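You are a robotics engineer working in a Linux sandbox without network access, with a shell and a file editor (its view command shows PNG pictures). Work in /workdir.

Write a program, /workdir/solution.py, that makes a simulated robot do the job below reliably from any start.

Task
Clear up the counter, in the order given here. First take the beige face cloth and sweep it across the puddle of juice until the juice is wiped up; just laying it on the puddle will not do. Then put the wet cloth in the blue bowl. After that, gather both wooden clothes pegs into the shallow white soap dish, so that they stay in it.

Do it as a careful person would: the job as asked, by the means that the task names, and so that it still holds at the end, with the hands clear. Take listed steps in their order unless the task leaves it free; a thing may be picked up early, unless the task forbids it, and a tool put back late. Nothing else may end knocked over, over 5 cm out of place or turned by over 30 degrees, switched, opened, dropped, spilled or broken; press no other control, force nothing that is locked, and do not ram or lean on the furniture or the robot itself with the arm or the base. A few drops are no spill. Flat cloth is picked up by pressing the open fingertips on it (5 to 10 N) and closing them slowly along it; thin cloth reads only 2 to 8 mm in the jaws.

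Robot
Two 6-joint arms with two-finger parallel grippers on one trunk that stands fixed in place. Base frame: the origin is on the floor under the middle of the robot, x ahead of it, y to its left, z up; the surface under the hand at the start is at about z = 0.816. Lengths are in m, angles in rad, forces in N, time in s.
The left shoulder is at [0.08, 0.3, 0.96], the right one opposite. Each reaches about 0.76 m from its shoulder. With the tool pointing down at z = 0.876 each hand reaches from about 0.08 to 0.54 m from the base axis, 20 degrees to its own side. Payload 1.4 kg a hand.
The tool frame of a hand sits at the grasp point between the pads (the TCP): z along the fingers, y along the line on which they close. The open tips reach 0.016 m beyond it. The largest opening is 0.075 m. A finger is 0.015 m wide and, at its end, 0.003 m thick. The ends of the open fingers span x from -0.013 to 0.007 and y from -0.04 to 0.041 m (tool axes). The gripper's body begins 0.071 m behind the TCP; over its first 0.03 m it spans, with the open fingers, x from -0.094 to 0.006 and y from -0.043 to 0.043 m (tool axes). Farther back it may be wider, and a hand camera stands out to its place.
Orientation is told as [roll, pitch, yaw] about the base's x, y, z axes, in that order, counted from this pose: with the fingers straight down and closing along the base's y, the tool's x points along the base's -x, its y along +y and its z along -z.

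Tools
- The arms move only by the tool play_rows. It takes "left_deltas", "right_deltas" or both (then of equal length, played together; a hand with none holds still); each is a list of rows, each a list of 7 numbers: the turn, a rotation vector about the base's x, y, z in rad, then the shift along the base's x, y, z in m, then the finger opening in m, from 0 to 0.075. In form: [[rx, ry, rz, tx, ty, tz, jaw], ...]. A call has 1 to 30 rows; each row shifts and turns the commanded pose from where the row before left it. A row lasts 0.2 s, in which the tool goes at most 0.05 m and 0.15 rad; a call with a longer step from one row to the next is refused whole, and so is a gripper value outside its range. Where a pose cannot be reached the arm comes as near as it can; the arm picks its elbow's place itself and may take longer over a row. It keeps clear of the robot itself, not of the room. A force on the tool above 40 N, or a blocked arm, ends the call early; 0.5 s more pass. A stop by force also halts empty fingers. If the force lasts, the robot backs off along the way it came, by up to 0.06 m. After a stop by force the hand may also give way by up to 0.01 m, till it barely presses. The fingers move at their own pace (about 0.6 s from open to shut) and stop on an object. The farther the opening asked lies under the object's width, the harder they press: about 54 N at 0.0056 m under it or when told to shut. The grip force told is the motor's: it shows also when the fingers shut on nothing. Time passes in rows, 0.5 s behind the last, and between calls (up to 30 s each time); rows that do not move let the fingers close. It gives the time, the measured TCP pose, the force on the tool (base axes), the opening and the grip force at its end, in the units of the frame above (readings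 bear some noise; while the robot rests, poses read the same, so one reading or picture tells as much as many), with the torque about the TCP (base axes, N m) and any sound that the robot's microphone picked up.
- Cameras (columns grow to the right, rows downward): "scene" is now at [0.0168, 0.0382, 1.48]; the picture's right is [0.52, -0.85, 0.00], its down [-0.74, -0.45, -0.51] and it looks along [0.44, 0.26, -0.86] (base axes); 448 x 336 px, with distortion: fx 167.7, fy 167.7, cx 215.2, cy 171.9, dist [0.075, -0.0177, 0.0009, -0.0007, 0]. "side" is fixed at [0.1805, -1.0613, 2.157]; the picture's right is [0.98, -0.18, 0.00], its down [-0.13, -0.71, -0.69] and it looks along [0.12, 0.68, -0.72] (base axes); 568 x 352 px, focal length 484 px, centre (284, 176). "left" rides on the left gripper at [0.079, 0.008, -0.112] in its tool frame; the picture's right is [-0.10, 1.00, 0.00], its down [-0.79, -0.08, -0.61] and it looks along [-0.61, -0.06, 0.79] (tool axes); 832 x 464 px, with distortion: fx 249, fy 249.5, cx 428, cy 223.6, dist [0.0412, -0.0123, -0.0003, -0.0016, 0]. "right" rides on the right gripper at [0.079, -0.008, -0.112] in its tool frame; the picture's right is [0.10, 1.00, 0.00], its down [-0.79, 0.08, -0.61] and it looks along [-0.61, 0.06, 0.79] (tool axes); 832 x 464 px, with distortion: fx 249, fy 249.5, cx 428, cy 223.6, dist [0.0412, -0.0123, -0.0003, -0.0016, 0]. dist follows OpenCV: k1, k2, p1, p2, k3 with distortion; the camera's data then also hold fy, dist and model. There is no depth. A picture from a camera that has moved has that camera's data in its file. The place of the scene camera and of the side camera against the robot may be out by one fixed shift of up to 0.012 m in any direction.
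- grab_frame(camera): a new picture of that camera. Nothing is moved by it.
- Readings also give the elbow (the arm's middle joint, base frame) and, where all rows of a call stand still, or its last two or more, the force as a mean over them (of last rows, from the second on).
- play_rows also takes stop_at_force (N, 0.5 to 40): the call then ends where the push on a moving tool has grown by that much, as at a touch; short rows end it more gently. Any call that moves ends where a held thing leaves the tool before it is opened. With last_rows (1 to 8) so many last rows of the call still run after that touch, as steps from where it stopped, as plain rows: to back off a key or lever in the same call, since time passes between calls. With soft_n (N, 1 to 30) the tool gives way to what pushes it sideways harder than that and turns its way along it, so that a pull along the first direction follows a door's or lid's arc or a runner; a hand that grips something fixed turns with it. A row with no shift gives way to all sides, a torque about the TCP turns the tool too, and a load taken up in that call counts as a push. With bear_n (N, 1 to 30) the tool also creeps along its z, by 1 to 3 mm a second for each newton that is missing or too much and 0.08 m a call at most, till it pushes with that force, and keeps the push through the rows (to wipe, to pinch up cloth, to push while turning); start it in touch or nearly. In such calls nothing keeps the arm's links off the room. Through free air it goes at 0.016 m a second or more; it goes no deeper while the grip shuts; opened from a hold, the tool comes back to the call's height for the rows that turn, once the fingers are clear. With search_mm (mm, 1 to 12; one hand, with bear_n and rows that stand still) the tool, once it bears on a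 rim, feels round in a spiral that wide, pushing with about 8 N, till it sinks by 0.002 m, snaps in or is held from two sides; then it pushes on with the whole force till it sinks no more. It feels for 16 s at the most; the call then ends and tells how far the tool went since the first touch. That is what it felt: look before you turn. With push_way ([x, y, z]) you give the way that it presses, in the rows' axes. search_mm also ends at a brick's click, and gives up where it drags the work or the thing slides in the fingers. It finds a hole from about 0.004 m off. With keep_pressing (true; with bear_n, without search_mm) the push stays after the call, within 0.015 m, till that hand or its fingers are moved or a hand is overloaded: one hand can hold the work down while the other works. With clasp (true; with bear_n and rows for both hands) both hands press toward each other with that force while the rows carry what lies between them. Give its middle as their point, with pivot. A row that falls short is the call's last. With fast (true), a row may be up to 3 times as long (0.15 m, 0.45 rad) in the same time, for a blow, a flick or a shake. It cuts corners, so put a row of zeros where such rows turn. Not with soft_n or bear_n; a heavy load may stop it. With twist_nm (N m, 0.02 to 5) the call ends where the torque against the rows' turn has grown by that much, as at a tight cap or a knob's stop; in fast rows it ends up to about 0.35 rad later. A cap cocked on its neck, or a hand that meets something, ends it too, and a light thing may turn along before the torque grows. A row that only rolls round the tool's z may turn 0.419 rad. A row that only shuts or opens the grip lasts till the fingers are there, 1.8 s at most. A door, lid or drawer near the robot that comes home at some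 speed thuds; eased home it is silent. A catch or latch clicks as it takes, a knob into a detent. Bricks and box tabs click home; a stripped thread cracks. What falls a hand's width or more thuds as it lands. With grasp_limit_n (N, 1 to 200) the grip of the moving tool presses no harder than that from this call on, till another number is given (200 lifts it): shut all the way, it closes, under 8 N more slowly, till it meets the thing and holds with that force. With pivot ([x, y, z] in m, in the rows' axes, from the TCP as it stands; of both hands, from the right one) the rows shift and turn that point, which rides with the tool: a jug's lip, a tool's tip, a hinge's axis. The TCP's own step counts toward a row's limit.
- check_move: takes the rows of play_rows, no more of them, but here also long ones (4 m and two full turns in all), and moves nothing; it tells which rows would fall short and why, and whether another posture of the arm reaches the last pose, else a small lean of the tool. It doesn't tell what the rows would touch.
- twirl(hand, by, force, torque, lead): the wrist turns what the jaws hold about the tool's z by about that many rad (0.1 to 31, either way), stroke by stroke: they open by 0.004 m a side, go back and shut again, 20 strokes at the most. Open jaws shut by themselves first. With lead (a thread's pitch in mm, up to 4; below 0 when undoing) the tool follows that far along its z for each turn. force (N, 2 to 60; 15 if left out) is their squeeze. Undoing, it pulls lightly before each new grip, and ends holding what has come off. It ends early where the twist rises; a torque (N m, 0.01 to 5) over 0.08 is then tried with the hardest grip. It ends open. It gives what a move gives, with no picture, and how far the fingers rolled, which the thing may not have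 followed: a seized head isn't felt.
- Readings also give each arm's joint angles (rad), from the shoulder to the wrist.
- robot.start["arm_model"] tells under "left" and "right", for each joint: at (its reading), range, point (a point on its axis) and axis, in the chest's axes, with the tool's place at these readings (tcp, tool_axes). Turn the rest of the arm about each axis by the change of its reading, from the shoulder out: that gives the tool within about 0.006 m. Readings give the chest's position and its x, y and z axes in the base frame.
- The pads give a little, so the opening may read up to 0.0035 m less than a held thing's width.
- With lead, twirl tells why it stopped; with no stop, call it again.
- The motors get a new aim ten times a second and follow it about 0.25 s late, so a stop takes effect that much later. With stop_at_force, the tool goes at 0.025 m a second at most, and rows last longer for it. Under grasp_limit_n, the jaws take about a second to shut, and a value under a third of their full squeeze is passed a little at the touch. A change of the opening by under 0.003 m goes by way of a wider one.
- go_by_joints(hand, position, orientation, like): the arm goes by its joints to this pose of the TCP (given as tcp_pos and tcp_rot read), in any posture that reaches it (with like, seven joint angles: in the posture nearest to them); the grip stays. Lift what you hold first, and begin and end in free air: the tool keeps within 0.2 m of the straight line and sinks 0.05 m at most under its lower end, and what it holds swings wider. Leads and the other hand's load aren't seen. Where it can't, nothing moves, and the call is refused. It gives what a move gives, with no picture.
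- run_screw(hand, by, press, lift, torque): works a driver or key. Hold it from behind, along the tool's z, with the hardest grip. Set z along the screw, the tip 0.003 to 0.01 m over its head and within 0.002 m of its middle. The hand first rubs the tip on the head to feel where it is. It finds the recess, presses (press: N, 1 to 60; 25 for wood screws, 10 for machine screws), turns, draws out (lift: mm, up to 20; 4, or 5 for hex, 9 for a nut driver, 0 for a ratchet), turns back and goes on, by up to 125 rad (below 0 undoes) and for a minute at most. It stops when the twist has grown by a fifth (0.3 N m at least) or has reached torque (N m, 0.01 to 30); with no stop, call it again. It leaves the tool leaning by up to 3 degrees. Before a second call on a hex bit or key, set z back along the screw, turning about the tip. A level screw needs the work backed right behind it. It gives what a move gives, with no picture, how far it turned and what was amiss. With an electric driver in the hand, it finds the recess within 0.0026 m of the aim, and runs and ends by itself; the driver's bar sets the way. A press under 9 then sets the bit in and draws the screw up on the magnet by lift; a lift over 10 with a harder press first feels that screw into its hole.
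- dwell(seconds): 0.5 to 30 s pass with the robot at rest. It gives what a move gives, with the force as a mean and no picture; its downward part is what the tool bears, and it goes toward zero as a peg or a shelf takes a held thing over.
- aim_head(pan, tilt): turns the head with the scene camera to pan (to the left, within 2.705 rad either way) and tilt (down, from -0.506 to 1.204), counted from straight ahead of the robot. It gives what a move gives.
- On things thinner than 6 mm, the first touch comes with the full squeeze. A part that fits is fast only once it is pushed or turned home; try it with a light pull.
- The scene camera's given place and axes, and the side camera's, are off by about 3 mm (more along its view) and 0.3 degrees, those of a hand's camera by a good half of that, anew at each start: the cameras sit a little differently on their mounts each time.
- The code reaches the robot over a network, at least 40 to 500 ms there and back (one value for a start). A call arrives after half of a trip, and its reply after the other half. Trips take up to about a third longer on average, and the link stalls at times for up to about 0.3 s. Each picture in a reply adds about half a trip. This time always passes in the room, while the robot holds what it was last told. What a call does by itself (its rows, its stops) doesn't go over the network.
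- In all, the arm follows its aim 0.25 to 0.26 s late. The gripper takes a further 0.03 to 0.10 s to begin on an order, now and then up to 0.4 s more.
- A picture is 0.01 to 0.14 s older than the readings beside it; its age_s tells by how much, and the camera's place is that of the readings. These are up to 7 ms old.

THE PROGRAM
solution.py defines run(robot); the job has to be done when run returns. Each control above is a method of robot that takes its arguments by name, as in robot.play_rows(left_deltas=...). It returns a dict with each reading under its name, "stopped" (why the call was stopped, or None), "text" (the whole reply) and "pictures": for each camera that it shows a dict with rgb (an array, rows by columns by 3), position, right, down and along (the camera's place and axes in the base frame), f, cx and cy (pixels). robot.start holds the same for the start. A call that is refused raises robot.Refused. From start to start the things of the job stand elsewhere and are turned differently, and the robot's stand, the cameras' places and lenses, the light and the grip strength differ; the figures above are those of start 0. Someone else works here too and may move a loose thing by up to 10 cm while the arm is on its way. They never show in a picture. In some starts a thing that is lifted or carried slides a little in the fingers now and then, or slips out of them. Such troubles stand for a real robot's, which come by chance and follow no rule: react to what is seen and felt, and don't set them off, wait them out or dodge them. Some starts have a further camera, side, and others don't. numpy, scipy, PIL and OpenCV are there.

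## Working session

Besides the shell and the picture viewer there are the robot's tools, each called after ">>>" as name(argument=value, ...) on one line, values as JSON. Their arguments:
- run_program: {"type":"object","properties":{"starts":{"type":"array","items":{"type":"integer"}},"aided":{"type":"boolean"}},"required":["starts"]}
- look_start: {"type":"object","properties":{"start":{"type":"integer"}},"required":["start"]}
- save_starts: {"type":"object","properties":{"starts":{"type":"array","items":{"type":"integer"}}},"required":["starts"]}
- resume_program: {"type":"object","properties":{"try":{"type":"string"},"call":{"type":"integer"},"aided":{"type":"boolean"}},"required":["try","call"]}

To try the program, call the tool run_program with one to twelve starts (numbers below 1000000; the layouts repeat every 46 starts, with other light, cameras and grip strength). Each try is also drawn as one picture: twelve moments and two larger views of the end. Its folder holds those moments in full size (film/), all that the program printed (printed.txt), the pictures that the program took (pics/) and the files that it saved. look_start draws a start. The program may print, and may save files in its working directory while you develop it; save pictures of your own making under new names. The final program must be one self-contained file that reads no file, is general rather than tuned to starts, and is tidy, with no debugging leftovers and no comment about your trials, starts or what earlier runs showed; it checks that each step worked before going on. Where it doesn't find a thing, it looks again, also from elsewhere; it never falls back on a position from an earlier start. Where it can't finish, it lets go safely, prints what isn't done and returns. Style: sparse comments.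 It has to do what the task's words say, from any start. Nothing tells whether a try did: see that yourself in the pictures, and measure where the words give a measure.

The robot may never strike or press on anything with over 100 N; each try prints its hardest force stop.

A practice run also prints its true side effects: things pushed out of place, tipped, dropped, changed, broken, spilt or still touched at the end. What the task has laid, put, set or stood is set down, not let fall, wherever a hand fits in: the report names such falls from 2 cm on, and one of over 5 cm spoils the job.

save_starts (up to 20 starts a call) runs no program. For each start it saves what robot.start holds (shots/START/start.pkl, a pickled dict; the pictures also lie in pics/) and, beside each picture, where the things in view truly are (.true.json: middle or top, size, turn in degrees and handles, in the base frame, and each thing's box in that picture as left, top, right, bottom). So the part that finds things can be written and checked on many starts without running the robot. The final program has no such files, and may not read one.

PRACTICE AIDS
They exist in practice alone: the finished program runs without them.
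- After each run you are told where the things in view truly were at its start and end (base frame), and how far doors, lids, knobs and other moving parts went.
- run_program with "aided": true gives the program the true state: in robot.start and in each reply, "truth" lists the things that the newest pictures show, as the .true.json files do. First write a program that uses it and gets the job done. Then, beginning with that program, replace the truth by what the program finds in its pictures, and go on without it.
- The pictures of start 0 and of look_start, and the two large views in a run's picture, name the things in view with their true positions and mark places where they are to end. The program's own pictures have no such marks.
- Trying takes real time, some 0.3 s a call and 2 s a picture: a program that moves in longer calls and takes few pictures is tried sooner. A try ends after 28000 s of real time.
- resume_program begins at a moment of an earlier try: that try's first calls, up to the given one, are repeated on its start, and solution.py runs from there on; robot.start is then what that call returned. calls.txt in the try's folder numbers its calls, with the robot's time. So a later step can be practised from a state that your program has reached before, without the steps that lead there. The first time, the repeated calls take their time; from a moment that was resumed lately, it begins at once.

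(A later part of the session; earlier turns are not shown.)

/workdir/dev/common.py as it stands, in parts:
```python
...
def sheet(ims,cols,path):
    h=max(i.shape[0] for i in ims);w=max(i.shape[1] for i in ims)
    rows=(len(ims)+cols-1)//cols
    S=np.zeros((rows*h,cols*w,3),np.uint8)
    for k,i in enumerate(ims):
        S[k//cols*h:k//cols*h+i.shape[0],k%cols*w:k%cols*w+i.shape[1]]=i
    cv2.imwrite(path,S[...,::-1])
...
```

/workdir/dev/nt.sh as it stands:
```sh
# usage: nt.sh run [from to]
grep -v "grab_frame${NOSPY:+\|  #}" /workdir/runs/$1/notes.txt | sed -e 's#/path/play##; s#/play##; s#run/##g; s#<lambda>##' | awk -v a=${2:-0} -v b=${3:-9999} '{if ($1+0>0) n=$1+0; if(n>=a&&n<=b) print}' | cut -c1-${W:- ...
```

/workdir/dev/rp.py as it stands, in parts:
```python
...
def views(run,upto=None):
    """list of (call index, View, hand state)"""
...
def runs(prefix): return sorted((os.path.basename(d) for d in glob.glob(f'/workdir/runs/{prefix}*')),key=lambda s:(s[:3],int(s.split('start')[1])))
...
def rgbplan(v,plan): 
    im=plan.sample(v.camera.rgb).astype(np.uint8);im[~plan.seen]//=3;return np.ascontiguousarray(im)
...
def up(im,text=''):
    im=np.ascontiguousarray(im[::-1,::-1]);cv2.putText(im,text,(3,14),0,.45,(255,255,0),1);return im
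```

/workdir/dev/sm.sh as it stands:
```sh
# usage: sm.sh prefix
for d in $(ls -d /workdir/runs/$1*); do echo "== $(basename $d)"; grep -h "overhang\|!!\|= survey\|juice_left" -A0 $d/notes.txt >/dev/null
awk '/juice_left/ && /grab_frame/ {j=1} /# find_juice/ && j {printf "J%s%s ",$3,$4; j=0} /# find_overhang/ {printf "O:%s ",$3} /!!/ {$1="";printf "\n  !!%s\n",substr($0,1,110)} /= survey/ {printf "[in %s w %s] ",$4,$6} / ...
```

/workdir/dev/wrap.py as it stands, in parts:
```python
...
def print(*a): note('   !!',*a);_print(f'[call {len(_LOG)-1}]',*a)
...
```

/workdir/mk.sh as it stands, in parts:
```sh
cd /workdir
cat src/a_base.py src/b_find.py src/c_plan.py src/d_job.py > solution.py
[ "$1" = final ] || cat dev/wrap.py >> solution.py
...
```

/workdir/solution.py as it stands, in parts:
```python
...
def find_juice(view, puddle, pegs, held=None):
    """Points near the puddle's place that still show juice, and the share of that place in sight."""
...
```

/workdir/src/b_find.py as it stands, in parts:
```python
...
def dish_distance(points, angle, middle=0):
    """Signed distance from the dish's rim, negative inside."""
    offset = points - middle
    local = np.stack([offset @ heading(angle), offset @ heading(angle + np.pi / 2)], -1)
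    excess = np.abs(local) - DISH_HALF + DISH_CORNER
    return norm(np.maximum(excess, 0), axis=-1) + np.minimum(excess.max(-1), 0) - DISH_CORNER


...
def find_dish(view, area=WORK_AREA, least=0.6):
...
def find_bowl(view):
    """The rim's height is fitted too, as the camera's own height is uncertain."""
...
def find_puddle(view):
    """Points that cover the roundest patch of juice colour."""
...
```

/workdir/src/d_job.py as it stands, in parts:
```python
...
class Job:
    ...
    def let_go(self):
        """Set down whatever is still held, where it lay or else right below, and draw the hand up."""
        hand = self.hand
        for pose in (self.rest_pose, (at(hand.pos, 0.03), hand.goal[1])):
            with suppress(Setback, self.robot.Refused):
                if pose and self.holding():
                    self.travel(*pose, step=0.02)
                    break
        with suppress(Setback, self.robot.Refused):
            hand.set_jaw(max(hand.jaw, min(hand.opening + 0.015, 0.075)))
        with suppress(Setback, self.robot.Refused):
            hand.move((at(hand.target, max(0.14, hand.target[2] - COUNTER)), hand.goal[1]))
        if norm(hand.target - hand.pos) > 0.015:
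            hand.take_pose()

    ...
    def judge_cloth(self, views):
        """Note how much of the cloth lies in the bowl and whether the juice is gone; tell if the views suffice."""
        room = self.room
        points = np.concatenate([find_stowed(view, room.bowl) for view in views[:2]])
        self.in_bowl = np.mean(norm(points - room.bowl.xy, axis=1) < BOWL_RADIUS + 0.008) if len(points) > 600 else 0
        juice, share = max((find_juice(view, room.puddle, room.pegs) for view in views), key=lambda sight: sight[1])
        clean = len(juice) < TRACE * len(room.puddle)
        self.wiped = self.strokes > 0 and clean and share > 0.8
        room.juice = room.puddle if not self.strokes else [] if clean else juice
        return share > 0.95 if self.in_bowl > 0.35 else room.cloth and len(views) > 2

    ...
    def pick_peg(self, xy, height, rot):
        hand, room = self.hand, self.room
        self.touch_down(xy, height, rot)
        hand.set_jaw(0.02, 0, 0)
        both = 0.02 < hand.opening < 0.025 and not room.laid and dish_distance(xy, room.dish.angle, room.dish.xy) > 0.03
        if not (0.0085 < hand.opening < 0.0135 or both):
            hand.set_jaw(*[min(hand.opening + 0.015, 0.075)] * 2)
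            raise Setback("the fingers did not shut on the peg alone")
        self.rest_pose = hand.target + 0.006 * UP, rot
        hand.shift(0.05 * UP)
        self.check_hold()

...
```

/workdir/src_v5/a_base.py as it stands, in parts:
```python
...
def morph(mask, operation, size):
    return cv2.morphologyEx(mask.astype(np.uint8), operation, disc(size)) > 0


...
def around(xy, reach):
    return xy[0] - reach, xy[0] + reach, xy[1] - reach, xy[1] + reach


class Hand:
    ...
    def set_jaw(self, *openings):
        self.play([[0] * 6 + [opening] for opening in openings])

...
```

View /workdir/runs/029_start1061/film.png

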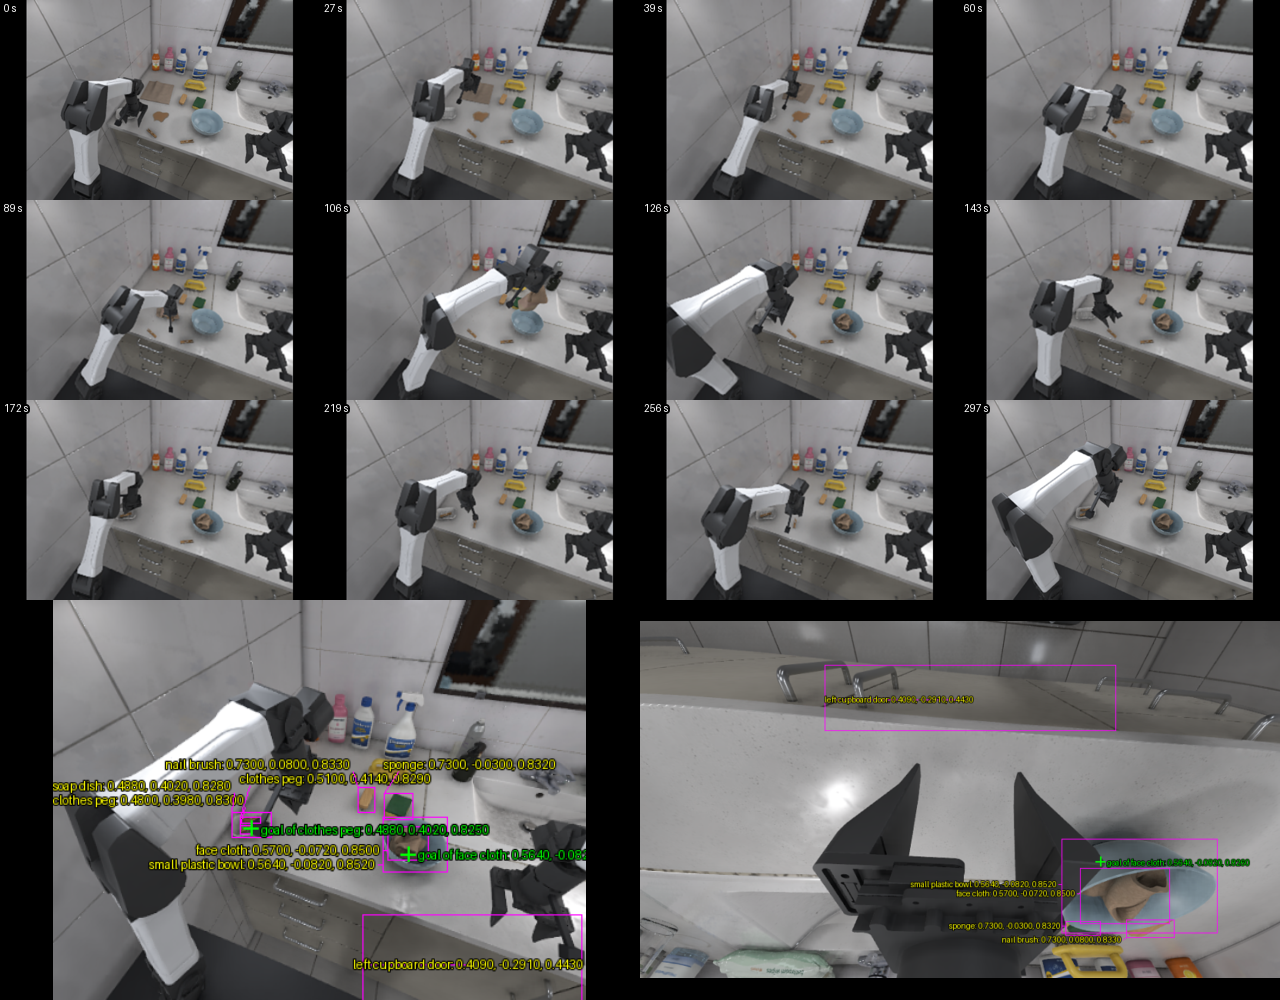

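```bash
cd /workdir; python3 - <<'E'
p='src/d_job.py';s=open(p).read()
s=s.replace("""        with suppress(Setback, self.robot.Refused):
            hand.set_jaw(max(hand.jaw, min(hand.opening + 0.015, 0.075)))
""","""        with suppress(Setback, self.robot.Refused):
            hand.set_jaw(hand.jaw or min(hand.opening + 0.015, 0.075))
""")
s=s.replace("""        both = 0.02 < hand.opening < 0.025 and not room.laid and dish_distance(xy, room.dish.angle, room.dish.xy) > 0.03
        if not (0.0085 < hand.opening < 0.0135 or both):
""","""        off_rim = dish_distance(xy, room.dish.angle, room.dish.xy) > 0.03
        one = 0.0085 < hand.opening < (0.0155 if off_rim else 0.0135)
        both = 0.02 < hand.opening < 0.025 and off_rim and not room.laid
        if not (one or both):
""")
open(p,'w').write(s)
E
diff src/d_job.py src_v5/d_job.py; sh mk.sh
```

```text
27c27
<             except (Setback, self.robot.Refused, ValueError, IndexError) as trouble:
---
>             except (Setback, self.robot.Refused) as trouble:
44c44
<             hand.set_jaw(hand.jaw or min(hand.opening + 0.015, 0.075))
---
>             hand.set_jaw(max(hand.jaw, min(hand.opening + 0.015, 0.075)))
295,298c295,296
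<         off_rim = dish_distance(xy, room.dish.angle, room.dish.xy) > 0.03
<         one = 0.0085 < hand.opening < (0.0155 if off_rim else 0.0135)
<         both = 0.02 < hand.opening < 0.025 and off_rim and not room.laid
<         if not (one or both):
---
>         both = 0.02 < hand.opening < 0.025 and not room.laid and dish_distance(xy, room.dish.angle, room.dish.xy) > 0.03
>         if not (0.0085 < hand.opening < 0.0135 or both):
1283 solution.py
```

>>> run_program(starts=[1072,1073,1074,1075,1076,1077,1078,1079,1080,1081,1082,1083])

```text
start 1072: the program ran to its end; ended at 175 s after 74 calls; force stops 0; side effects: none; picture: runs/030_start1072/film.png
truly, at the start (base frame, m): face cloth middle [0.765, 0.278, 0.82]; small plastic bowl middle [0.51, -0.093, 0.852], turned -45.0 degrees; clothes peg middle [0.429, 0.173, 0.821], turned -164.0 degrees; soap dish middle [0.446, 0.352, 0.828], turned 3.0 degrees; clothes peg middle [0.42, 0.105, 0.821], turned 87.0 degrees; top towel drawer middle [0.593, 0.194, 0.657], slid to 0.0 (shut 0.0, open 0.4); nail brush middle [0.73, 0.08, 0.833], turned -5.0 degrees; sponge middle [0.73, -0.03, 0.832]; left cupboard door middle [0.409, -0.291, 0.443], turned to 0.0 degrees (shut 0.0, open 95.0)
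truly, at the end (base frame, m): face cloth middle [0.508, -0.101, 0.849]; small plastic bowl middle [0.51, -0.093, 0.852], turned -45.0 degrees; clothes peg middle [0.45, 0.343, 0.83], turned -173.0 degrees; soap dish middle [0.446, 0.352, 0.828], turned 4.0 degrees; clothes peg middle [0.442, 0.367, 0.83], turned -172.0 degrees; sponge middle [0.73, -0.03, 0.832]; nail brush middle [0.73, 0.08, 0.833], turned -5.0 degrees; left cupboard door middle [0.409, -0.291, 0.443], turned to 0.0 degrees (shut 0.0, open 95.0)
truly, parts that move: top towel drawer slides from 0 (shut) to 400 (open) mm: 0 at the start, 0 to 0 on the way, 0 at the end; left cupboard door turns from 0 (shut) to 95 (open) degrees: 0 at the start, 0 to 0 on the way, 0 at the end; shower gel bottle flip lid turns from 0 (shut) to 150 (open) degrees: -0 at the start, -0 to -0 on the way, -0 at the end; conditioner bottle flip lid turns from 0 (shut) to 150 (open) degrees: -0 at the start, -0 to -0 on the way, -0 at the end; second towel drawer slides from 0 (shut) to 400 (open) mm: 0 at the start, 0 to 0 on the way, 0 at the end; cream cleaner flip lid turns from 0 (shut) to 150 (open) degrees: -0 at the start, -0 to -0 on the way, -0 at the end; spray bottle trigger turns from 0 (shut) to 20 (open) degrees: -0 at the start, -0 to -0 on the way, -0 at the end

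start 1073: the program ran to its end; ended at 285 s after 97 calls; force stops 0; side effects: none; picture: runs/030_start1073/film.png
truly, at the start (base frame, m): face cloth middle [0.715, 0.278, 0.82]; small plastic bowl middle [0.475, -0.107, 0.852], turned -40.0 degrees; clothes peg middle [0.396, 0.281, 0.821], turned -171.0 degrees; soap dish middle [0.427, 0.414, 0.828], turned 34.0 degrees; clothes peg middle [0.34, 0.139, 0.821], turned -76.0 degrees; top towel drawer middle [0.543, 0.194, 0.657], slid to 0.0 (shut 0.0, open 0.4); nail brush middle [0.68, 0.08, 0.833], turned -5.0 degrees; sponge middle [0.68, -0.03, 0.832]; left cupboard door middle [0.359, -0.291, 0.443], turned to 0.0 degrees (shut 0.0, open 95.0)
truly, at the end (base frame, m): face cloth middle [0.475, -0.109, 0.85]; small plastic bowl middle [0.475, -0.107, 0.852], turned -40.0 degrees; clothes peg middle [0.419, 0.437, 0.83], turned -158.0 degrees; soap dish middle [0.427, 0.414, 0.828], turned 34.0 degrees; clothes peg middle [0.426, 0.403, 0.83], turned 12.0 degrees; sponge middle [0.68, -0.03, 0.832]; nail brush middle [0.68, 0.08, 0.833], turned -5.0 degrees; left cupboard door middle [0.359, -0.291, 0.443], turned to 0.0 degrees (shut 0.0, open 95.0); top towel drawer middle [0.543, 0.194, 0.657], slid to 0.0 (shut 0.0, open 0.4)
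truly, parts that move: top towel drawer slides from 0 (shut) to 400 (open) mm: 0 at the start, 0 to 0 on the way, 0 at the end; left cupboard door turns from 0 (shut) to 95 (open) degrees: 0 at the start, 0 to 0 on the way, 0 at the end; shower gel bottle flip lid turns from 0 (shut) to 150 (open) degrees: -0 at the start, -0 to -0 on the way, -0 at the end; conditioner bottle flip lid turns from 0 (shut) to 150 (open) degrees: -0 at the start, -0 to -0 on the way, -0 at the end; cream cleaner flip lid turns from 0 (shut) to 150 (open) degrees: -0 at the start, -0 to -0 on the way, -0 at the end; second towel drawer slides from 0 (shut) to 400 (open) mm: 0 at the start, 0 to 0 on the way, 0 at the end; spray bottle trigger turns from 0 (shut) to 20 (open) degrees: -0 at the start, -0 to -0 on the way, -0 at the end

start 1074: the program ran to its end; ended at 211 s after 81 calls; force stops 0; side effects: none; picture: runs/030_start1074/film.png
truly, at the start (base frame, m): face cloth middle [0.765, 0.328, 0.82]; small plastic bowl middle [0.512, -0.037, 0.852], turned 57.0 degrees; clothes peg middle [0.39, 0.35, 0.821], turned -99.0 degrees; soap dish middle [0.502, 0.44, 0.828], turned -96.0 degrees; clothes peg middle [0.533, 0.136, 0.821], turned -19.0 degrees; top towel drawer middle [0.593, 0.244, 0.657], slid to 0.0 (shut 0.0, open 0.4); nail brush middle [0.73, 0.13, 0.833], turned -5.0 degrees; sponge middle [0.73, 0.02, 0.832]; left cupboard door middle [0.409, -0.241, 0.443], turned to 0.0 degrees (shut 0.0, open 95.0)
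truly, at the end (base frame, m): face cloth middle [0.504, -0.041, 0.848]; small plastic bowl middle [0.512, -0.037, 0.852], turned 57.0 degrees; clothes peg middle [0.528, 0.44, 0.829], turned -93.0 degrees; soap dish middle [0.502, 0.44, 0.828], turned -96.0 degrees; clothes peg middle [0.496, 0.432, 0.83], turned 89.0 degrees; nail brush middle [0.73, 0.13, 0.833], turned -5.0 degrees; left cupboard door middle [0.409, -0.241, 0.443], turned to 0.0 degrees (shut 0.0, open 95.0)
truly, parts that move: top towel drawer slides from 0 (shut) to 400 (open) mm: 0 at the start, 0 to 0 on the way, 0 at the end; left cupboard door turns from 0 (shut) to 95 (open) degrees: 0 at the start, 0 to 0 on the way, 0 at the end; shower gel bottle flip lid turns from 0 (shut) to 150 (open) degrees: -0 at the start, -0 to -0 on the way, -0 at the end; conditioner bottle flip lid turns from 0 (shut) to 150 (open) degrees: -0 at the start, -0 to -0 on the way, -0 at the end; cream cleaner flip lid turns from 0 (shut) to 150 (open) degrees: -0 at the start, -0 to -0 on the way, -0 at the end; second towel drawer slides from 0 (shut) to 400 (open) mm: 0 at the start, 0 to 0 on the way, 0 at the end; spray bottle trigger turns from 0 (shut) to 20 (open) degrees: -0 at the start, -0 to -0 on the way, -0 at the end

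start 1075: the program ran to its end; ended at 202 s after 80 calls; force stops 0; side effects: none; picture: runs/030_start1075/film.png
truly, at the start (base frame, m): face cloth middle [0.765, 0.378, 0.82]; small plastic bowl middle [0.527, 0.054, 0.852], turned -180.0 degrees; clothes peg middle [0.401, 0.364, 0.821], turned 109.0 degrees; soap dish middle [0.512, 0.425, 0.828], turned -147.0 degrees; clothes peg middle [0.43, 0.173, 0.821], turned 158.0 degrees; top towel drawer middle [0.593, 0.294, 0.657], slid to 0.0 (shut 0.0, open 0.4); nail brush middle [0.73, 0.18, 0.833], turned -5.0 degrees; sponge middle [0.73, 0.07, 0.832]
truly, at the end (base frame, m): face cloth middle [0.52, 0.048, 0.848]; small plastic bowl middle [0.527, 0.054, 0.852], turned -180.0 degrees; clothes peg middle [0.526, 0.375, 0.83], turned -130.0 degrees; soap dish middle [0.531, 0.367, 0.828], turned -143.0 degrees; clothes peg middle [0.549, 0.35, 0.829], turned -137.0 degrees; nail brush middle [0.73, 0.18, 0.833], turned -5.0 degrees; sponge middle [0.73, 0.07, 0.832]
truly, parts that move: top towel drawer slides from 0 (shut) to 400 (open) mm: 0 at the start, 0 to 0 on the way, 0 at the end; shower gel bottle flip lid turns from 0 (shut) to 150 (open) degrees: -0 at the start, -0 to -0 on the way, -0 at the end; conditioner bottle flip lid turns from 0 (shut) to 150 (open) degrees: -0 at the start, -0 to -0 on the way, -0 at the end; cream cleaner flip lid turns from 0 (shut) to 150 (open) degrees: -0 at the start, -0 to -0 on the way, -0 at the end; second towel drawer slides from 0 (shut) to 400 (open) mm: 0 at the start, 0 to 0 on the way, 0 at the end

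start 1076: the program ran to its end; ended at 180 s after 76 calls; force stops 0; side effects: none; picture: runs/030_start1076/film.png
truly, at the start (base frame, m): face cloth middle [0.765, 0.328, 0.82]; small plastic bowl middle [0.485, -0.069, 0.852], turned -33.0 degrees; clothes peg middle [0.412, 0.354, 0.821], turned 100.0 degrees; soap dish middle [0.538, 0.377, 0.828], turned 117.0 degrees; clothes peg middle [0.407, 0.19, 0.821], turned -145.0 degrees; top towel drawer middle [0.593, 0.244, 0.657], slid to 0.0 (shut 0.0, open 0.4); nail brush middle [0.73, 0.13, 0.833], turned -5.0 degrees; sponge middle [0.73, 0.02, 0.832]; left cupboard door middle [0.409, -0.241, 0.443], turned to 0.0 degrees (shut 0.0, open 95.0)
truly, at the end (base frame, m): face cloth middle [0.489, -0.068, 0.847]; small plastic bowl middle [0.485, -0.069, 0.852], turned -33.0 degrees; clothes peg middle [0.532, 0.374, 0.83], turned 125.0 degrees; soap dish middle [0.54, 0.378, 0.828], turned 118.0 degrees; clothes peg middle [0.56, 0.389, 0.83], turned 119.0 degrees; nail brush middle [0.73, 0.13, 0.833], turned -5.0 degrees; left cupboard door middle [0.409, -0.241, 0.443], turned to 0.0 degrees (shut 0.0, open 95.0)
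truly, parts that move: top towel drawer slides from 0 (shut) to 400 (open) mm: 0 at the start, 0 to 0 on the way, 0 at the end; left cupboard door turns from 0 (shut) to 95 (open) degrees: 0 at the start, 0 to 0 on the way, 0 at the end; shower gel bottle flip lid turns from 0 (shut) to 150 (open) degrees: -0 at the start, -0 to -0 on the way, -0 at the end; conditioner bottle flip lid turns from 0 (shut) to 150 (open) degrees: -0 at the start, -0 to -0 on the way, -0 at the end; cream cleaner flip lid turns from 0 (shut) to 150 (open) degrees: -0 at the start, -0 to -0 on the way, -0 at the end; second towel drawer slides from 0 (shut) to 400 (open) mm: 0 at the start, 0 to 0 on the way, 0 at the end; spray bottle trigger turns from 0 (shut) to 20 (open) degrees: -0 at the start, -0 to -0 on the way, -0 at the end

start 1077: the program ran to its end; ended at 210 s after 77 calls; force stops 0; side effects: none; picture: runs/030_start1077/film.png
truly, at the start (base frame, m): face cloth middle [0.765, 0.328, 0.82]; small plastic bowl middle [0.532, 0.007, 0.852], turned 112.0 degrees; clothes peg middle [0.395, 0.268, 0.821], turned -114.0 degrees; soap dish middle [0.52, 0.388, 0.828], turned 160.0 degrees; clothes peg middle [0.464, 0.225, 0.821], turned -122.0 degrees; top towel drawer middle [0.593, 0.244, 0.657], slid to 0.0 (shut 0.0, open 0.4); nail brush middle [0.73, 0.13, 0.833], turned -5.0 degrees; sponge middle [0.73, 0.02, 0.832]; left cupboard door middle [0.409, -0.241, 0.443], turned to 0.0 degrees (shut 0.0, open 95.0)
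truly, at the end (base frame, m): face cloth middle [0.525, -0.001, 0.849]; small plastic bowl middle [0.532, 0.007, 0.852], turned 112.0 degrees; clothes peg middle [0.519, 0.407, 0.83], turned 179.0 degrees; soap dish middle [0.52, 0.388, 0.828], turned 160.0 degrees; clothes peg middle [0.518, 0.378, 0.83], turned -1.0 degrees; nail brush middle [0.73, 0.13, 0.833], turned -5.0 degrees; left cupboard door middle [0.409, -0.241, 0.443], turned to 0.0 degrees (shut 0.0, open 95.0)
truly, parts that move: top towel drawer slides from 0 (shut) to 400 (open) mm: 0 at the start, 0 to 0 on the way, 0 at the end; left cupboard door turns from 0 (shut) to 95 (open) degrees: 0 at the start, 0 to 0 on the way, 0 at the end; shower gel bottle flip lid turns from 0 (shut) to 150 (open) degrees: -0 at the start, -0 to -0 on the way, -0 at the end; conditioner bottle flip lid turns from 0 (shut) to 150 (open) degrees: -0 at the start, -0 to -0 on the way, -0 at the end; cream cleaner flip lid turns from 0 (shut) to 150 (open) degrees: -0 at the start, -0 to -0 on the way, -0 at the end; second towel drawer slides from 0 (shut) to 400 (open) mm: 0 at the start, 0 to 0 on the way, 0 at the end

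start 1078: the program ran to its end; ended at 211 s after 89 calls; force stops 0; side effects: none; picture: runs/030_start1078/film.png
truly, at the start (base frame, m): face cloth middle [0.765, 0.328, 0.82]; small plastic bowl middle [0.549, 0.014, 0.852], turned -99.0 degrees; clothes peg middle [0.421, 0.325, 0.821], turned 36.0 degrees; soap dish middle [0.428, 0.443, 0.828], turned 107.0 degrees; clothes peg middle [0.413, 0.145, 0.821], turned 21.0 degrees; top towel drawer middle [0.593, 0.244, 0.657], slid to 0.0 (shut 0.0, open 0.4); nail brush middle [0.73, 0.13, 0.833], turned -5.0 degrees; sponge middle [0.73, 0.02, 0.832]; left cupboard door middle [0.409, -0.241, 0.443], turned to 0.0 degrees (shut 0.0, open 95.0)
truly, at the end (base frame, m): face cloth middle [0.552, 0.017, 0.848]; small plastic bowl middle [0.549, 0.014, 0.852], turned -99.0 degrees; clothes peg middle [0.445, 0.442, 0.83], turned 93.0 degrees; soap dish middle [0.428, 0.443, 0.828], turned 107.0 degrees; clothes peg middle [0.417, 0.444, 0.83], turned 93.0 degrees; nail brush middle [0.73, 0.13, 0.833], turned -5.0 degrees; left cupboard door middle [0.409, -0.241, 0.443], turned to 0.0 degrees (shut 0.0, open 95.0)
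truly, parts that move: top towel drawer slides from 0 (shut) to 400 (open) mm: 0 at the start, 0 to 0 on the way, 0 at the end; left cupboard door turns from 0 (shut) to 95 (open) degrees: 0 at the start, 0 to 0 on the way, 0 at the end; shower gel bottle flip lid turns from 0 (shut) to 150 (open) degrees: -0 at the start, -0 to -0 on the way, -0 at the end; conditioner bottle flip lid turns from 0 (shut) to 150 (open) degrees: -0 at the start, -0 to -0 on the way, -0 at the end; cream cleaner flip lid turns from 0 (shut) to 150 (open) degrees: -0 at the start, -0 to -0 on the way, -0 at the end; second towel drawer slides from 0 (shut) to 400 (open) mm: 0 at the start, 0 to 0 on the way, 0 at the end; spray bottle trigger turns from 0 (shut) to 20 (open) degrees: -0 at the start, -0 to -0 on the way, -0 at the end
[call 64] Setback: the fingers did not shut on the peg alone

start 1079: the program ran to its end; ended at 208 s after 78 calls; force stops 0; side effects: none; picture: runs/030_start1079/film.png
truly, at the start (base frame, m): face cloth middle [0.765, 0.328, 0.82]; small plastic bowl middle [0.52, 0.005, 0.852], turned 146.0 degrees; clothes peg middle [0.475, 0.19, 0.821], turned 78.0 degrees; soap dish middle [0.467, 0.423, 0.828], turned 73.0 degrees; clothes peg middle [0.395, 0.268, 0.821], turned 103.0 degrees; top towel drawer middle [0.593, 0.244, 0.657], slid to 0.0 (shut 0.0, open 0.4); nail brush middle [0.73, 0.13, 0.833], turned -5.0 degrees; sponge middle [0.73, 0.02, 0.832]; left cupboard door middle [0.409, -0.241, 0.443], turned to 0.0 degrees (shut 0.0, open 95.0)
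truly, at the end (base frame, m): face cloth middle [0.517, -0.008, 0.849]; small plastic bowl middle [0.52, 0.005, 0.852], turned 146.0 degrees; clothes peg middle [0.453, 0.433, 0.83], turned -103.0 degrees; soap dish middle [0.466, 0.423, 0.828], turned 73.0 degrees; clothes peg middle [0.48, 0.42, 0.83], turned -98.0 degrees; nail brush middle [0.73, 0.13, 0.833], turned -5.0 degrees; left cupboard door middle [0.409, -0.241, 0.443], turned to 0.0 degrees (shut 0.0, open 95.0)
truly, parts that move: top towel drawer slides from 0 (shut) to 400 (open) mm: 0 at the start, 0 to 0 on the way, 0 at the end; left cupboard door turns from 0 (shut) to 95 (open) degrees: 0 at the start, 0 to 0 on the way, 0 at the end; shower gel bottle flip lid turns from 0 (shut) to 150 (open) degrees: -0 at the start, -0 to -0 on the way, -0 at the end; conditioner bottle flip lid turns from 0 (shut) to 150 (open) degrees: -0 at the start, -0 to -0 on the way, -0 at the end; cream cleaner flip lid turns from 0 (shut) to 150 (open) degrees: -0 at the start, -0 to -0 on the way, -0 at the end; second towel drawer slides from 0 (shut) to 400 (open) mm: 0 at the start, 0 to 0 on the way, 0 at the end

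start 1080: the program ran to its end; ended at 222 s after 98 calls; force stops 0; side effects: none; picture: runs/030_start1080/film.png
truly, at the start (base frame, m): face cloth middle [0.715, 0.328, 0.82]; small plastic bowl middle [0.465, -0.069, 0.852], turned -98.0 degrees; clothes peg middle [0.402, 0.248, 0.821], turned -18.0 degrees; soap dish middle [0.508, 0.412, 0.828], turned 98.0 degrees; clothes peg middle [0.383, 0.081, 0.821], turned 119.0 degrees; top towel drawer middle [0.543, 0.244, 0.657], slid to 0.0 (shut 0.0, open 0.4); nail brush middle [0.68, 0.13, 0.833], turned -5.0 degrees; sponge middle [0.68, 0.02, 0.832]; left cupboard door middle [0.359, -0.241, 0.443], turned to 0.0 degrees (shut 0.0, open 95.0)
truly, at the end (base frame, m): face cloth middle [0.458, -0.066, 0.847]; small plastic bowl middle [0.465, -0.069, 0.852], turned -98.0 degrees; clothes peg middle [0.494, 0.418, 0.83], turned 81.0 degrees; soap dish middle [0.506, 0.412, 0.828], turned 99.0 degrees; clothes peg middle [0.52, 0.413, 0.83], turned -100.0 degrees; nail brush middle [0.68, 0.13, 0.833], turned -5.0 degrees; sponge middle [0.68, 0.02, 0.832]; left cupboard door middle [0.359, -0.241, 0.443], turned to 0.0 degrees (shut 0.0, open 95.0)
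truly, parts that move: top towel drawer slides from 0 (shut) to 400 (open) mm: 0 at the start, 0 to 0 on the way, 0 at the end; left cupboard door turns from 0 (shut) to 95 (open) degrees: 0 at the start, 0 to 0 on the way, 0 at the end; shower gel bottle flip lid turns from 0 (shut) to 150 (open) degrees: -0 at the start, -0 to -0 on the way, -0 at the end; conditioner bottle flip lid turns from 0 (shut) to 150 (open) degrees: -0 at the start, -0 to -0 on the way, -0 at the end; cream cleaner flip lid turns from 0 (shut) to 150 (open) degrees: -0 at the start, -0 to -0 on the way, -0 at the end; second towel drawer slides from 0 (shut) to 400 (open) mm: 0 at the start, 0 to 0 on the way, 0 at the end; spray bottle trigger turns from 0 (shut) to 20 (open) degrees: -0 at the start, -0 to -0 on the way, -0 at the end
[call 48] Setback: the fingers did not shut on the peg alone

start 1081: the program ran to its end; ended at 201 s after 87 calls; force stops 0; side effects: none; picture: runs/030_start1081/film.png
truly, at the start (base frame, m): face cloth middle [0.765, 0.328, 0.82]; small plastic bowl middle [0.517, -0.077, 0.852], turned 39.0 degrees; clothes peg middle [0.441, 0.269, 0.821], turned 37.0 degrees; soap dish middle [0.482, 0.423, 0.828], turned 11.0 degrees; clothes peg middle [0.428, 0.192, 0.821], turned 10.0 degrees; top towel drawer middle [0.593, 0.244, 0.657], slid to 0.0 (shut 0.0, open 0.4); nail brush middle [0.73, 0.13, 0.833], turned -5.0 degrees; sponge middle [0.73, 0.02, 0.832]; left cupboard door middle [0.409, -0.241, 0.443], turned to 0.0 degrees (shut 0.0, open 95.0)
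truly, at the end (base frame, m): face cloth middle [0.514, -0.08, 0.848]; small plastic bowl middle [0.517, -0.077, 0.852], turned 39.0 degrees; clothes peg middle [0.473, 0.445, 0.829], turned 18.0 degrees; soap dish middle [0.483, 0.42, 0.828], turned 11.0 degrees; clothes peg middle [0.484, 0.415, 0.83], turned 16.0 degrees; nail brush middle [0.73, 0.13, 0.833], turned -5.0 degrees; left cupboard door middle [0.409, -0.241, 0.443], turned to 0.0 degrees (shut 0.0, open 95.0)
truly, parts that move: top towel drawer slides from 0 (shut) to 400 (open) mm: 0 at the start, 0 to 0 on the way, 0 at the end; left cupboard door turns from 0 (shut) to 95 (open) degrees: 0 at the start, 0 to 0 on the way, 0 at the end; shower gel bottle flip lid turns from 0 (shut) to 150 (open) degrees: -0 at the start, -0 to -0 on the way, -0 at the end; conditioner bottle flip lid turns from 0 (shut) to 150 (open) degrees: -0 at the start, -0 to -0 on the way, -0 at the end; cream cleaner flip lid turns from 0 (shut) to 150 (open) degrees: -0 at the start, -0 to -0 on the way, -0 at the end; second towel drawer slides from 0 (shut) to 400 (open) mm: 0 at the start, 0 to 0 on the way, 0 at the end; spray bottle trigger turns from 0 (shut) to 20 (open) degrees: -0 at the start, -0 to -0 on the way, -0 at the end

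start 1082: the program ran to its end; ended at 218 s after 83 calls; force stops 0; side effects: none; picture: runs/030_start1082/film.png
truly, at the start (base frame, m): face cloth middle [0.765, 0.328, 0.82]; small plastic bowl middle [0.56, 0.033, 0.852], turned 77.0 degrees; clothes peg middle [0.468, 0.274, 0.821], turned 102.0 degrees; soap dish middle [0.562, 0.418, 0.828], turned 94.0 degrees; clothes peg middle [0.397, 0.139, 0.821], turned -82.0 degrees; top towel drawer middle [0.593, 0.244, 0.657], slid to 0.0 (shut 0.0, open 0.4); nail brush middle [0.73, 0.13, 0.833], turned -5.0 degrees; sponge middle [0.73, 0.02, 0.832]; left cupboard door middle [0.409, -0.241, 0.443], turned to 0.0 degrees (shut 0.0, open 95.0)
truly, at the end (base frame, m): face cloth middle [0.554, 0.034, 0.849]; small plastic bowl middle [0.56, 0.033, 0.852], turned 77.0 degrees; clothes peg middle [0.552, 0.412, 0.83], turned -77.0 degrees; soap dish middle [0.562, 0.418, 0.828], turned 94.0 degrees; clothes peg middle [0.581, 0.414, 0.83], turned 97.0 degrees; nail brush middle [0.73, 0.13, 0.833], turned -5.0 degrees; left cupboard door middle [0.409, -0.241, 0.443], turned to 0.0 degrees (shut 0.0, open 95.0)
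truly, parts that move: top towel drawer slides from 0 (shut) to 400 (open) mm: 0 at the start, 0 to 0 on the way, 0 at the end; left cupboard door turns from 0 (shut) to 95 (open) degrees: 0 at the start, 0 to 0 on the way, 0 at the end; shower gel bottle flip lid turns from 0 (shut) to 150 (open) degrees: -0 at the start, -0 to -0 on the way, -0 at the end; conditioner bottle flip lid turns from 0 (shut) to 150 (open) degrees: -0 at the start, -0 to -0 on the way, -0 at the end; cream cleaner flip lid turns from 0 (shut) to 150 (open) degrees: -0 at the start, -0 to -0 on the way, -0 at the end; second towel drawer slides from 0 (shut) to 400 (open) mm: 0 at the start, 0 to 0 on the way, 0 at the end

start 1083: the program ran to its end; ended at 249 s after 97 calls; force stops 0; side effects: none; picture: runs/030_start1083/film.png
truly, at the start (base frame, m): face cloth middle [0.715, 0.328, 0.82]; small plastic bowl middle [0.44, 0.02, 0.852], turned 89.0 degrees; clothes peg middle [0.434, 0.305, 0.821], turned 1.0 degrees; soap dish middle [0.495, 0.429, 0.828], turned -19.0 degrees; clothes peg middle [0.381, 0.201, 0.821], turned -38.0 degrees; top towel drawer middle [0.543, 0.244, 0.657], slid to 0.0 (shut 0.0, open 0.4); nail brush middle [0.68, 0.13, 0.833], turned -5.0 degrees; sponge middle [0.68, 0.02, 0.832]; left cupboard door middle [0.359, -0.241, 0.443], turned to 0.0 degrees (shut 0.0, open 95.0)
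truly, at the end (base frame, m): face cloth middle [0.426, 0.012, 0.85]; small plastic bowl middle [0.44, 0.02, 0.852], turned 89.0 degrees; clothes peg middle [0.487, 0.449, 0.83], turned -1.0 degrees; soap dish middle [0.495, 0.429, 0.828], turned -19.0 degrees; clothes peg middle [0.489, 0.42, 0.83], turned -1.0 degrees; nail brush middle [0.68, 0.13, 0.833], turned -5.0 degrees; sponge middle [0.68, 0.02, 0.832]; left cupboard door middle [0.359, -0.241, 0.443], turned to 0.0 degrees (shut 0.0, open 95.0)
truly, parts that move: top towel drawer slides from 0 (shut) to 400 (open) mm: 0 at the start, 0 to 0 on the way, 0 at the end; left cupboard door turns from 0 (shut) to 95 (open) degrees: 0 at the start, 0 to 0 on the way, 0 at the end; shower gel bottle flip lid turns from 0 (shut) to 150 (open) degrees: -0 at the start, -0 to -0 on the way, -0 at the end; conditioner bottle flip lid turns from 0 (shut) to 150 (open) degrees: -0 at the start, -0 to -0 on the way, -0 at the end; cream cleaner flip lid turns from 0 (shut) to 150 (open) degrees: -0 at the start, -0 to -0 on the way, -0 at the end; second towel drawer slides from 0 (shut) to 400 (open) mm: 0 at the start, 0 to 0 on the way, 0 at the end
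[call 49] Setback: the fingers did not shut on the peg alone
```

```bash
cd /workdir; sh dev/sm.sh 030 | grep -v '^$' | cut -c1-120 | paste -sd' ' | sed 's/== /\n/g; s/\[in 1.0 w True\]/ok/g'; grep leant runs/030*/notes.txt | cut -c1-250; W=170 sh dev/nt.sh 030_start1075 34 62 | grep -v "find_bowl\|find_juice\|look_from"; NOSPY=1 W=60 sh dev/nt.sh 030_start1073 | awk '$2+0>0{d=$2-p; if(d>9) print d,$1,$3; p=$2}'
cat > dev/t46.py <<'E'
# end state sheet from logs: puddle place, bowl, dish
from rp import *
ims=[]
for a in sys.argv[1:]:
  for r in runs(a):
    vs=views(r);pud=find_puddle(vs[2]);m=pud.mean(0);v=vs[-1]
    plan=v.plan(0,around(m,.08),.001);im=rgbplan(v,plan).astype(float);im=np.clip((im-im.mean(2,keepdims=True))*2+im*1.2,0,255).astype(np.uint8)
    edge=cKDTree(pud).query(plan.xy)[0]<.003;im[edge&~morph(edge,cv2.MORPH_ERODE,3)]=(0,255,0)
    ims.append(up(im,r[9:]))
    b=find_bowl(v) or find_bowl(vs[-2]);ims.append(up(rgbplan(v,v.plan(.06,around(b.xy,.12),.0015))))
    d=find_dish(v) or find_dish(vs[-2]);ims.append(up(rgbplan(v,v.plan(.02,around(d.xy,.08),.001))))
sheet(ims,9,'a.png');print(len(ims))
E
cd dev; OMP_NUM_THREADS=1 timeout 550 python3 t46.py 029 030
```

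```text
030_start1072 [in 0 w False] P0.0049/54.5 J(0,1.0) O:None ok ok ok  
030_start1073 [in 0 w False] P0.0072/6.4 J(0,0.99) O:None [in 0.7771 w True] P0.0073/49.9 O:None ok ok [in 1 
030_start1074 [in 0 w False] P0.0038/47.2 J(112,1.0) J(0,1.0) O:None ok ok ok  
030_start1075 [in 0 w False] P0.0037/52.8 J(0,0.98) O:None ok ok ok  
030_start1076 [in 0 w False] P0.0039/53.1 J(0,1.0) O:None ok ok ok  
030_start1077 [in 0 w False] P0.007/10.4 J(203,0.99) J(0,1.0) O:None ok ok ok  
030_start1078 [in 0 w False] P0.0041/55.1 J(0,1.0) O:None ok ok    !! Setback: the fingers did not shut on the peg alone ok ok  
030_start1079 [in 0 w False] P0.0037/59.9 J(0,1.0) O:None ok ok ok  
030_start1080 [in 0 w False] P0.0076/7.6 J(0,1.0) O:None ok    !! Setback: the fingers did not shut on the peg alone ok ok ok  
030_start1081 [in 0 w False] P0.0038/54.7 J(39,1.0) J(0,1.0) O:None ok ok ok  
030_start1082 [in 0 w False] P0.0067/11.8 J(18,0.97) J(0,0.94) O:None ok ok ok  
030_start1083 [in 0 w False] P0.0039/50.1 J(20,0.98) J(0,0.98) O:None ok    !! Setback: the fingers did not shut on the peg alone ok ok ok 
   # find_dish [0.518, 0.426, 0.559, 0.692]
   # find_pegs [[0.405, 0.363, 1.899, 0.0], [0.431, 0.17, 2.77, 0.0]]
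   # find_dish [0.518, 0.424, 0.559, 0.702]
   # find_pegs [[0.432, 0.167, 2.761, 0.0]]
   = survey in_bowl 1.0 wiped True dish [0.518, 0.424, 0.559, 0.702] bowl [0.524, 0.05, 0.078, 0.54] loose [[0.405, 0.363, 1.899, 0.0], [0.431, 0.17, 2.77, 0.0]] laid []
38 110.2 move_peg/travel/follow [0.4044, 0.3656, 0.9114] [  3.  -1. -72.] F [0.8, -0.2, 1.4] jaw 0.0402 0.0 
   # find_pegs [[0.401, 0.365, 1.909, 0.0]]
40 112.8 approach/move/follow [0.4016, 0.3691, 0.8489] [  3.  -1. -72.] F [1.3, -0.7, 1.3] jaw 0.0402 0.0 
41 114.3 touch_down/press/shift [0.4007, 0.3694, 0.8331] [  3.  -1. -72.] F [-2.0, -0.9, 6.6] jaw 0.0402 0.2 
42 116.1 move_peg/pick_peg/set_jaw [0.3971, 0.3683, 0.8327] [  3.  -0. -72.] F [-2.3, -1.1, 6.4] jaw 0.011 56.0 
43 118.0 move_peg/pick_peg/shift [0.3957, 0.3701, 0.8645] [  2.  -0. -72.] F [3.1, 0.2, -2.7] jaw 0.011 55.8 
44 123.9 lay_peg/travel/follow [0.5074, 0.4348, 0.9015] [-2. -6. 38.] F [8.0, 2.0, 1.3] jaw 0.011 55.8 
   # find_dish [0.538, 0.372, 0.628, 0.736]
   # find_dish [0.538, 0.366, 0.628, 0.658]
48 136.8 lay_peg/travel/follow [0.5243, 0.3728, 0.9079] [-3. -5. 48.] F [-7.6, -1.5, -1.4] jaw 0.011 56.3 
   # find_dish [0.538, 0.372, 0.628, 0.651]
50 139.9 approach/move/follow [0.5255, 0.3762, 0.8636] [-2. -3. 49.] F [0.1, 0.0, 2.6] jaw 0.011 55.8 
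51 141.6 lay_peg/press/shift [0.525, 0.3767, 0.8415] [-2. -3. 49.] F [1.1, -0.3, 4.2] jaw 0.011 55.8 
52 142.5 lay_peg/press/shift [0.5252, 0.3766, 0.8411] [-2. -3. 49.] F [8.2, 1.8, 6.8] jaw 0.011 56.2 
53 144.3 move_peg/lay_peg/set_jaw [0.5259, 0.3757, 0.8425] [-2. -3. 49.] F [2.8, 0.5, 1.1] jaw 0.0221 0.1 
54 146.3 move_peg/lay_peg/shift [0.5242, 0.3766, 0.8801] [-2. -3. 49.] F [-5.8, -0.7, 0.3] jaw 0.0221 0.1 
   # find_dish [0.54, 0.364, 0.628, 0.666]
   # find_pegs [[0.533, 0.37, 0.865, 0.009], [0.432, 0.167, 2.76, 0.0]]
   # find_dish [0.54, 0.362, 0.628, 0.704]
   # find_pegs [[0.533, 0.37, 0.866, 0.009], [0.432, 0.166, 2.76, 0.0]]
   = survey in_bowl 1.0 wiped True dish [0.54, 0.362, 0.628, 0.704] bowl [0.524, 0.048, 0.078, 0.532] loose [[0.432, 0.167, 2.76, 0.0]] laid [[0.533, 0.37, 0.866, 0.009]]
60 165.8 move_peg/travel/follow [0.4264, 0.1746, 0.9158] [  1. -23. -23.] F [0.6, -1.5, 1.8] jaw 0.04 0.1 
   # find_pegs [[0.434, 0.164, 2.761, 0.0]]
62 168.4 approach/move/follow [0.4287, 0.166, 0.8464] [  1. -23. -23.] F [1.3, 1.4, 1.5] jaw 0.04 0.0 
10 64 move_peg/travel/follow
21.7 81 move_peg/travel/follow
72
```

View /workdir/dev/a.png

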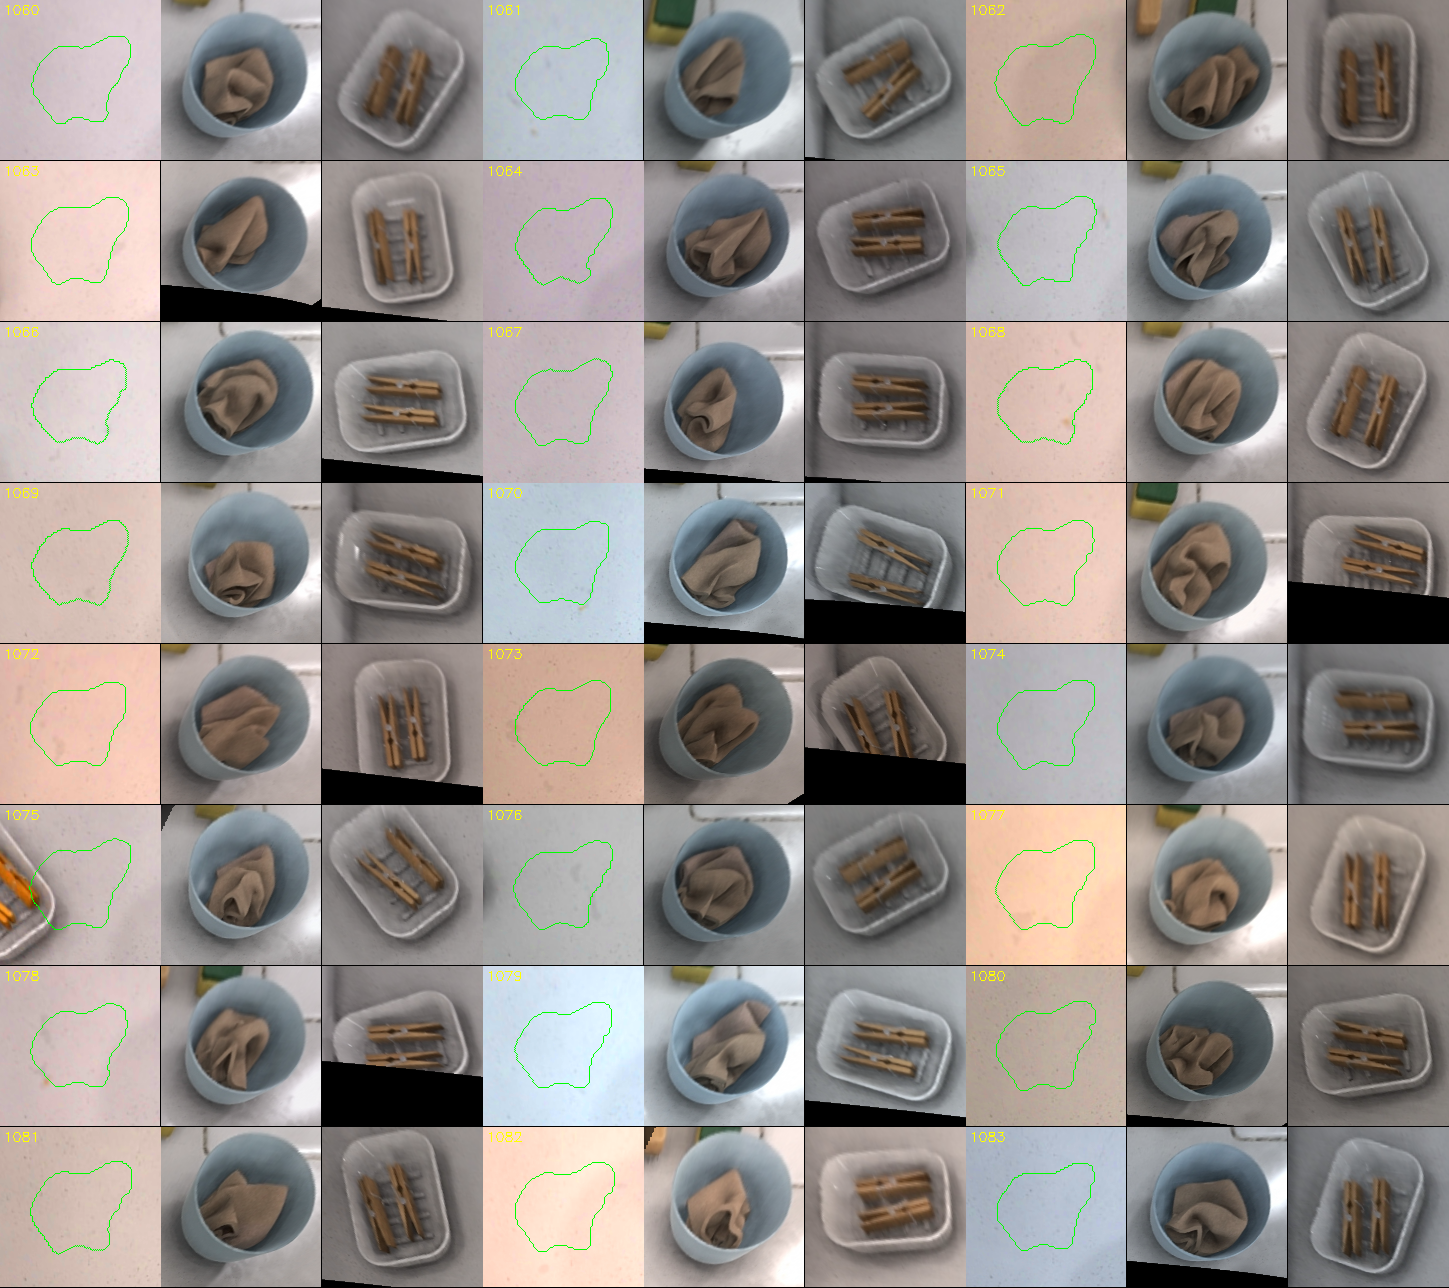

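```bash
cd /workdir; python3 - <<'E'
p='src/d_job.py';s=open(p).read()
old="""        juice, share = max((find_juice(view, room.puddle, room.pegs) for view in views), key=lambda sight: sight[1])
"""
new="""        sights = (find_juice(view, room.puddle, room.pegs + room.laid) for view in views)
        juice, share = max(sights, key=lambda sight: sight[1])
"""
assert old in s
open(p,'w').write(s.replace(old,new))
E
sh mk.sh final; awk 'length>120' solution.py; grep -n "open(\|pickle\|truth\|note(\|import \|print(\|#" solution.py; python3 -m pyflakes solution.py 2>&1 | head; python3 - <<'E'
import ast,re
s=open('/workdir/solution.py').read();t=ast.parse(s)
names=[n.name for n in ast.walk(t) if isinstance(n,(ast.FunctionDef,ast.ClassDef))]+[x.id for n in t.body if isinstance(n,ast.Assign) for tg in n.targets for x in ast.walk(tg) if isinstance(x,ast.Name)]
print('unused:',[n for n in names if len(re.findall(r'\b'+n+r'\b',s))<2])
E
cp solution.py dev/final_candidate.py
```

```text
1245 solution.py
6:from collections import namedtuple
7:from contextlib import suppress
8:from copy import copy
9:from itertools import product
11:import cv2
12:import numpy as np
13:from scipy.spatial import cKDTree
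14:from scipy.spatial.transform import Rotation
641:# hold is the tool's rotation at no yaw, slide the pads' distance from the peg's middle
643:# the fingertips come down at entry, to that height, and go on by way of start to end
935:                print(f"Setback: {trouble}")
1079:        with suppress(Setback):  # a fold that is still forming may be reported as lost
1245:            print(f"Not done: {failing}")
python3.13: No module named pyflakes
unused: []
```

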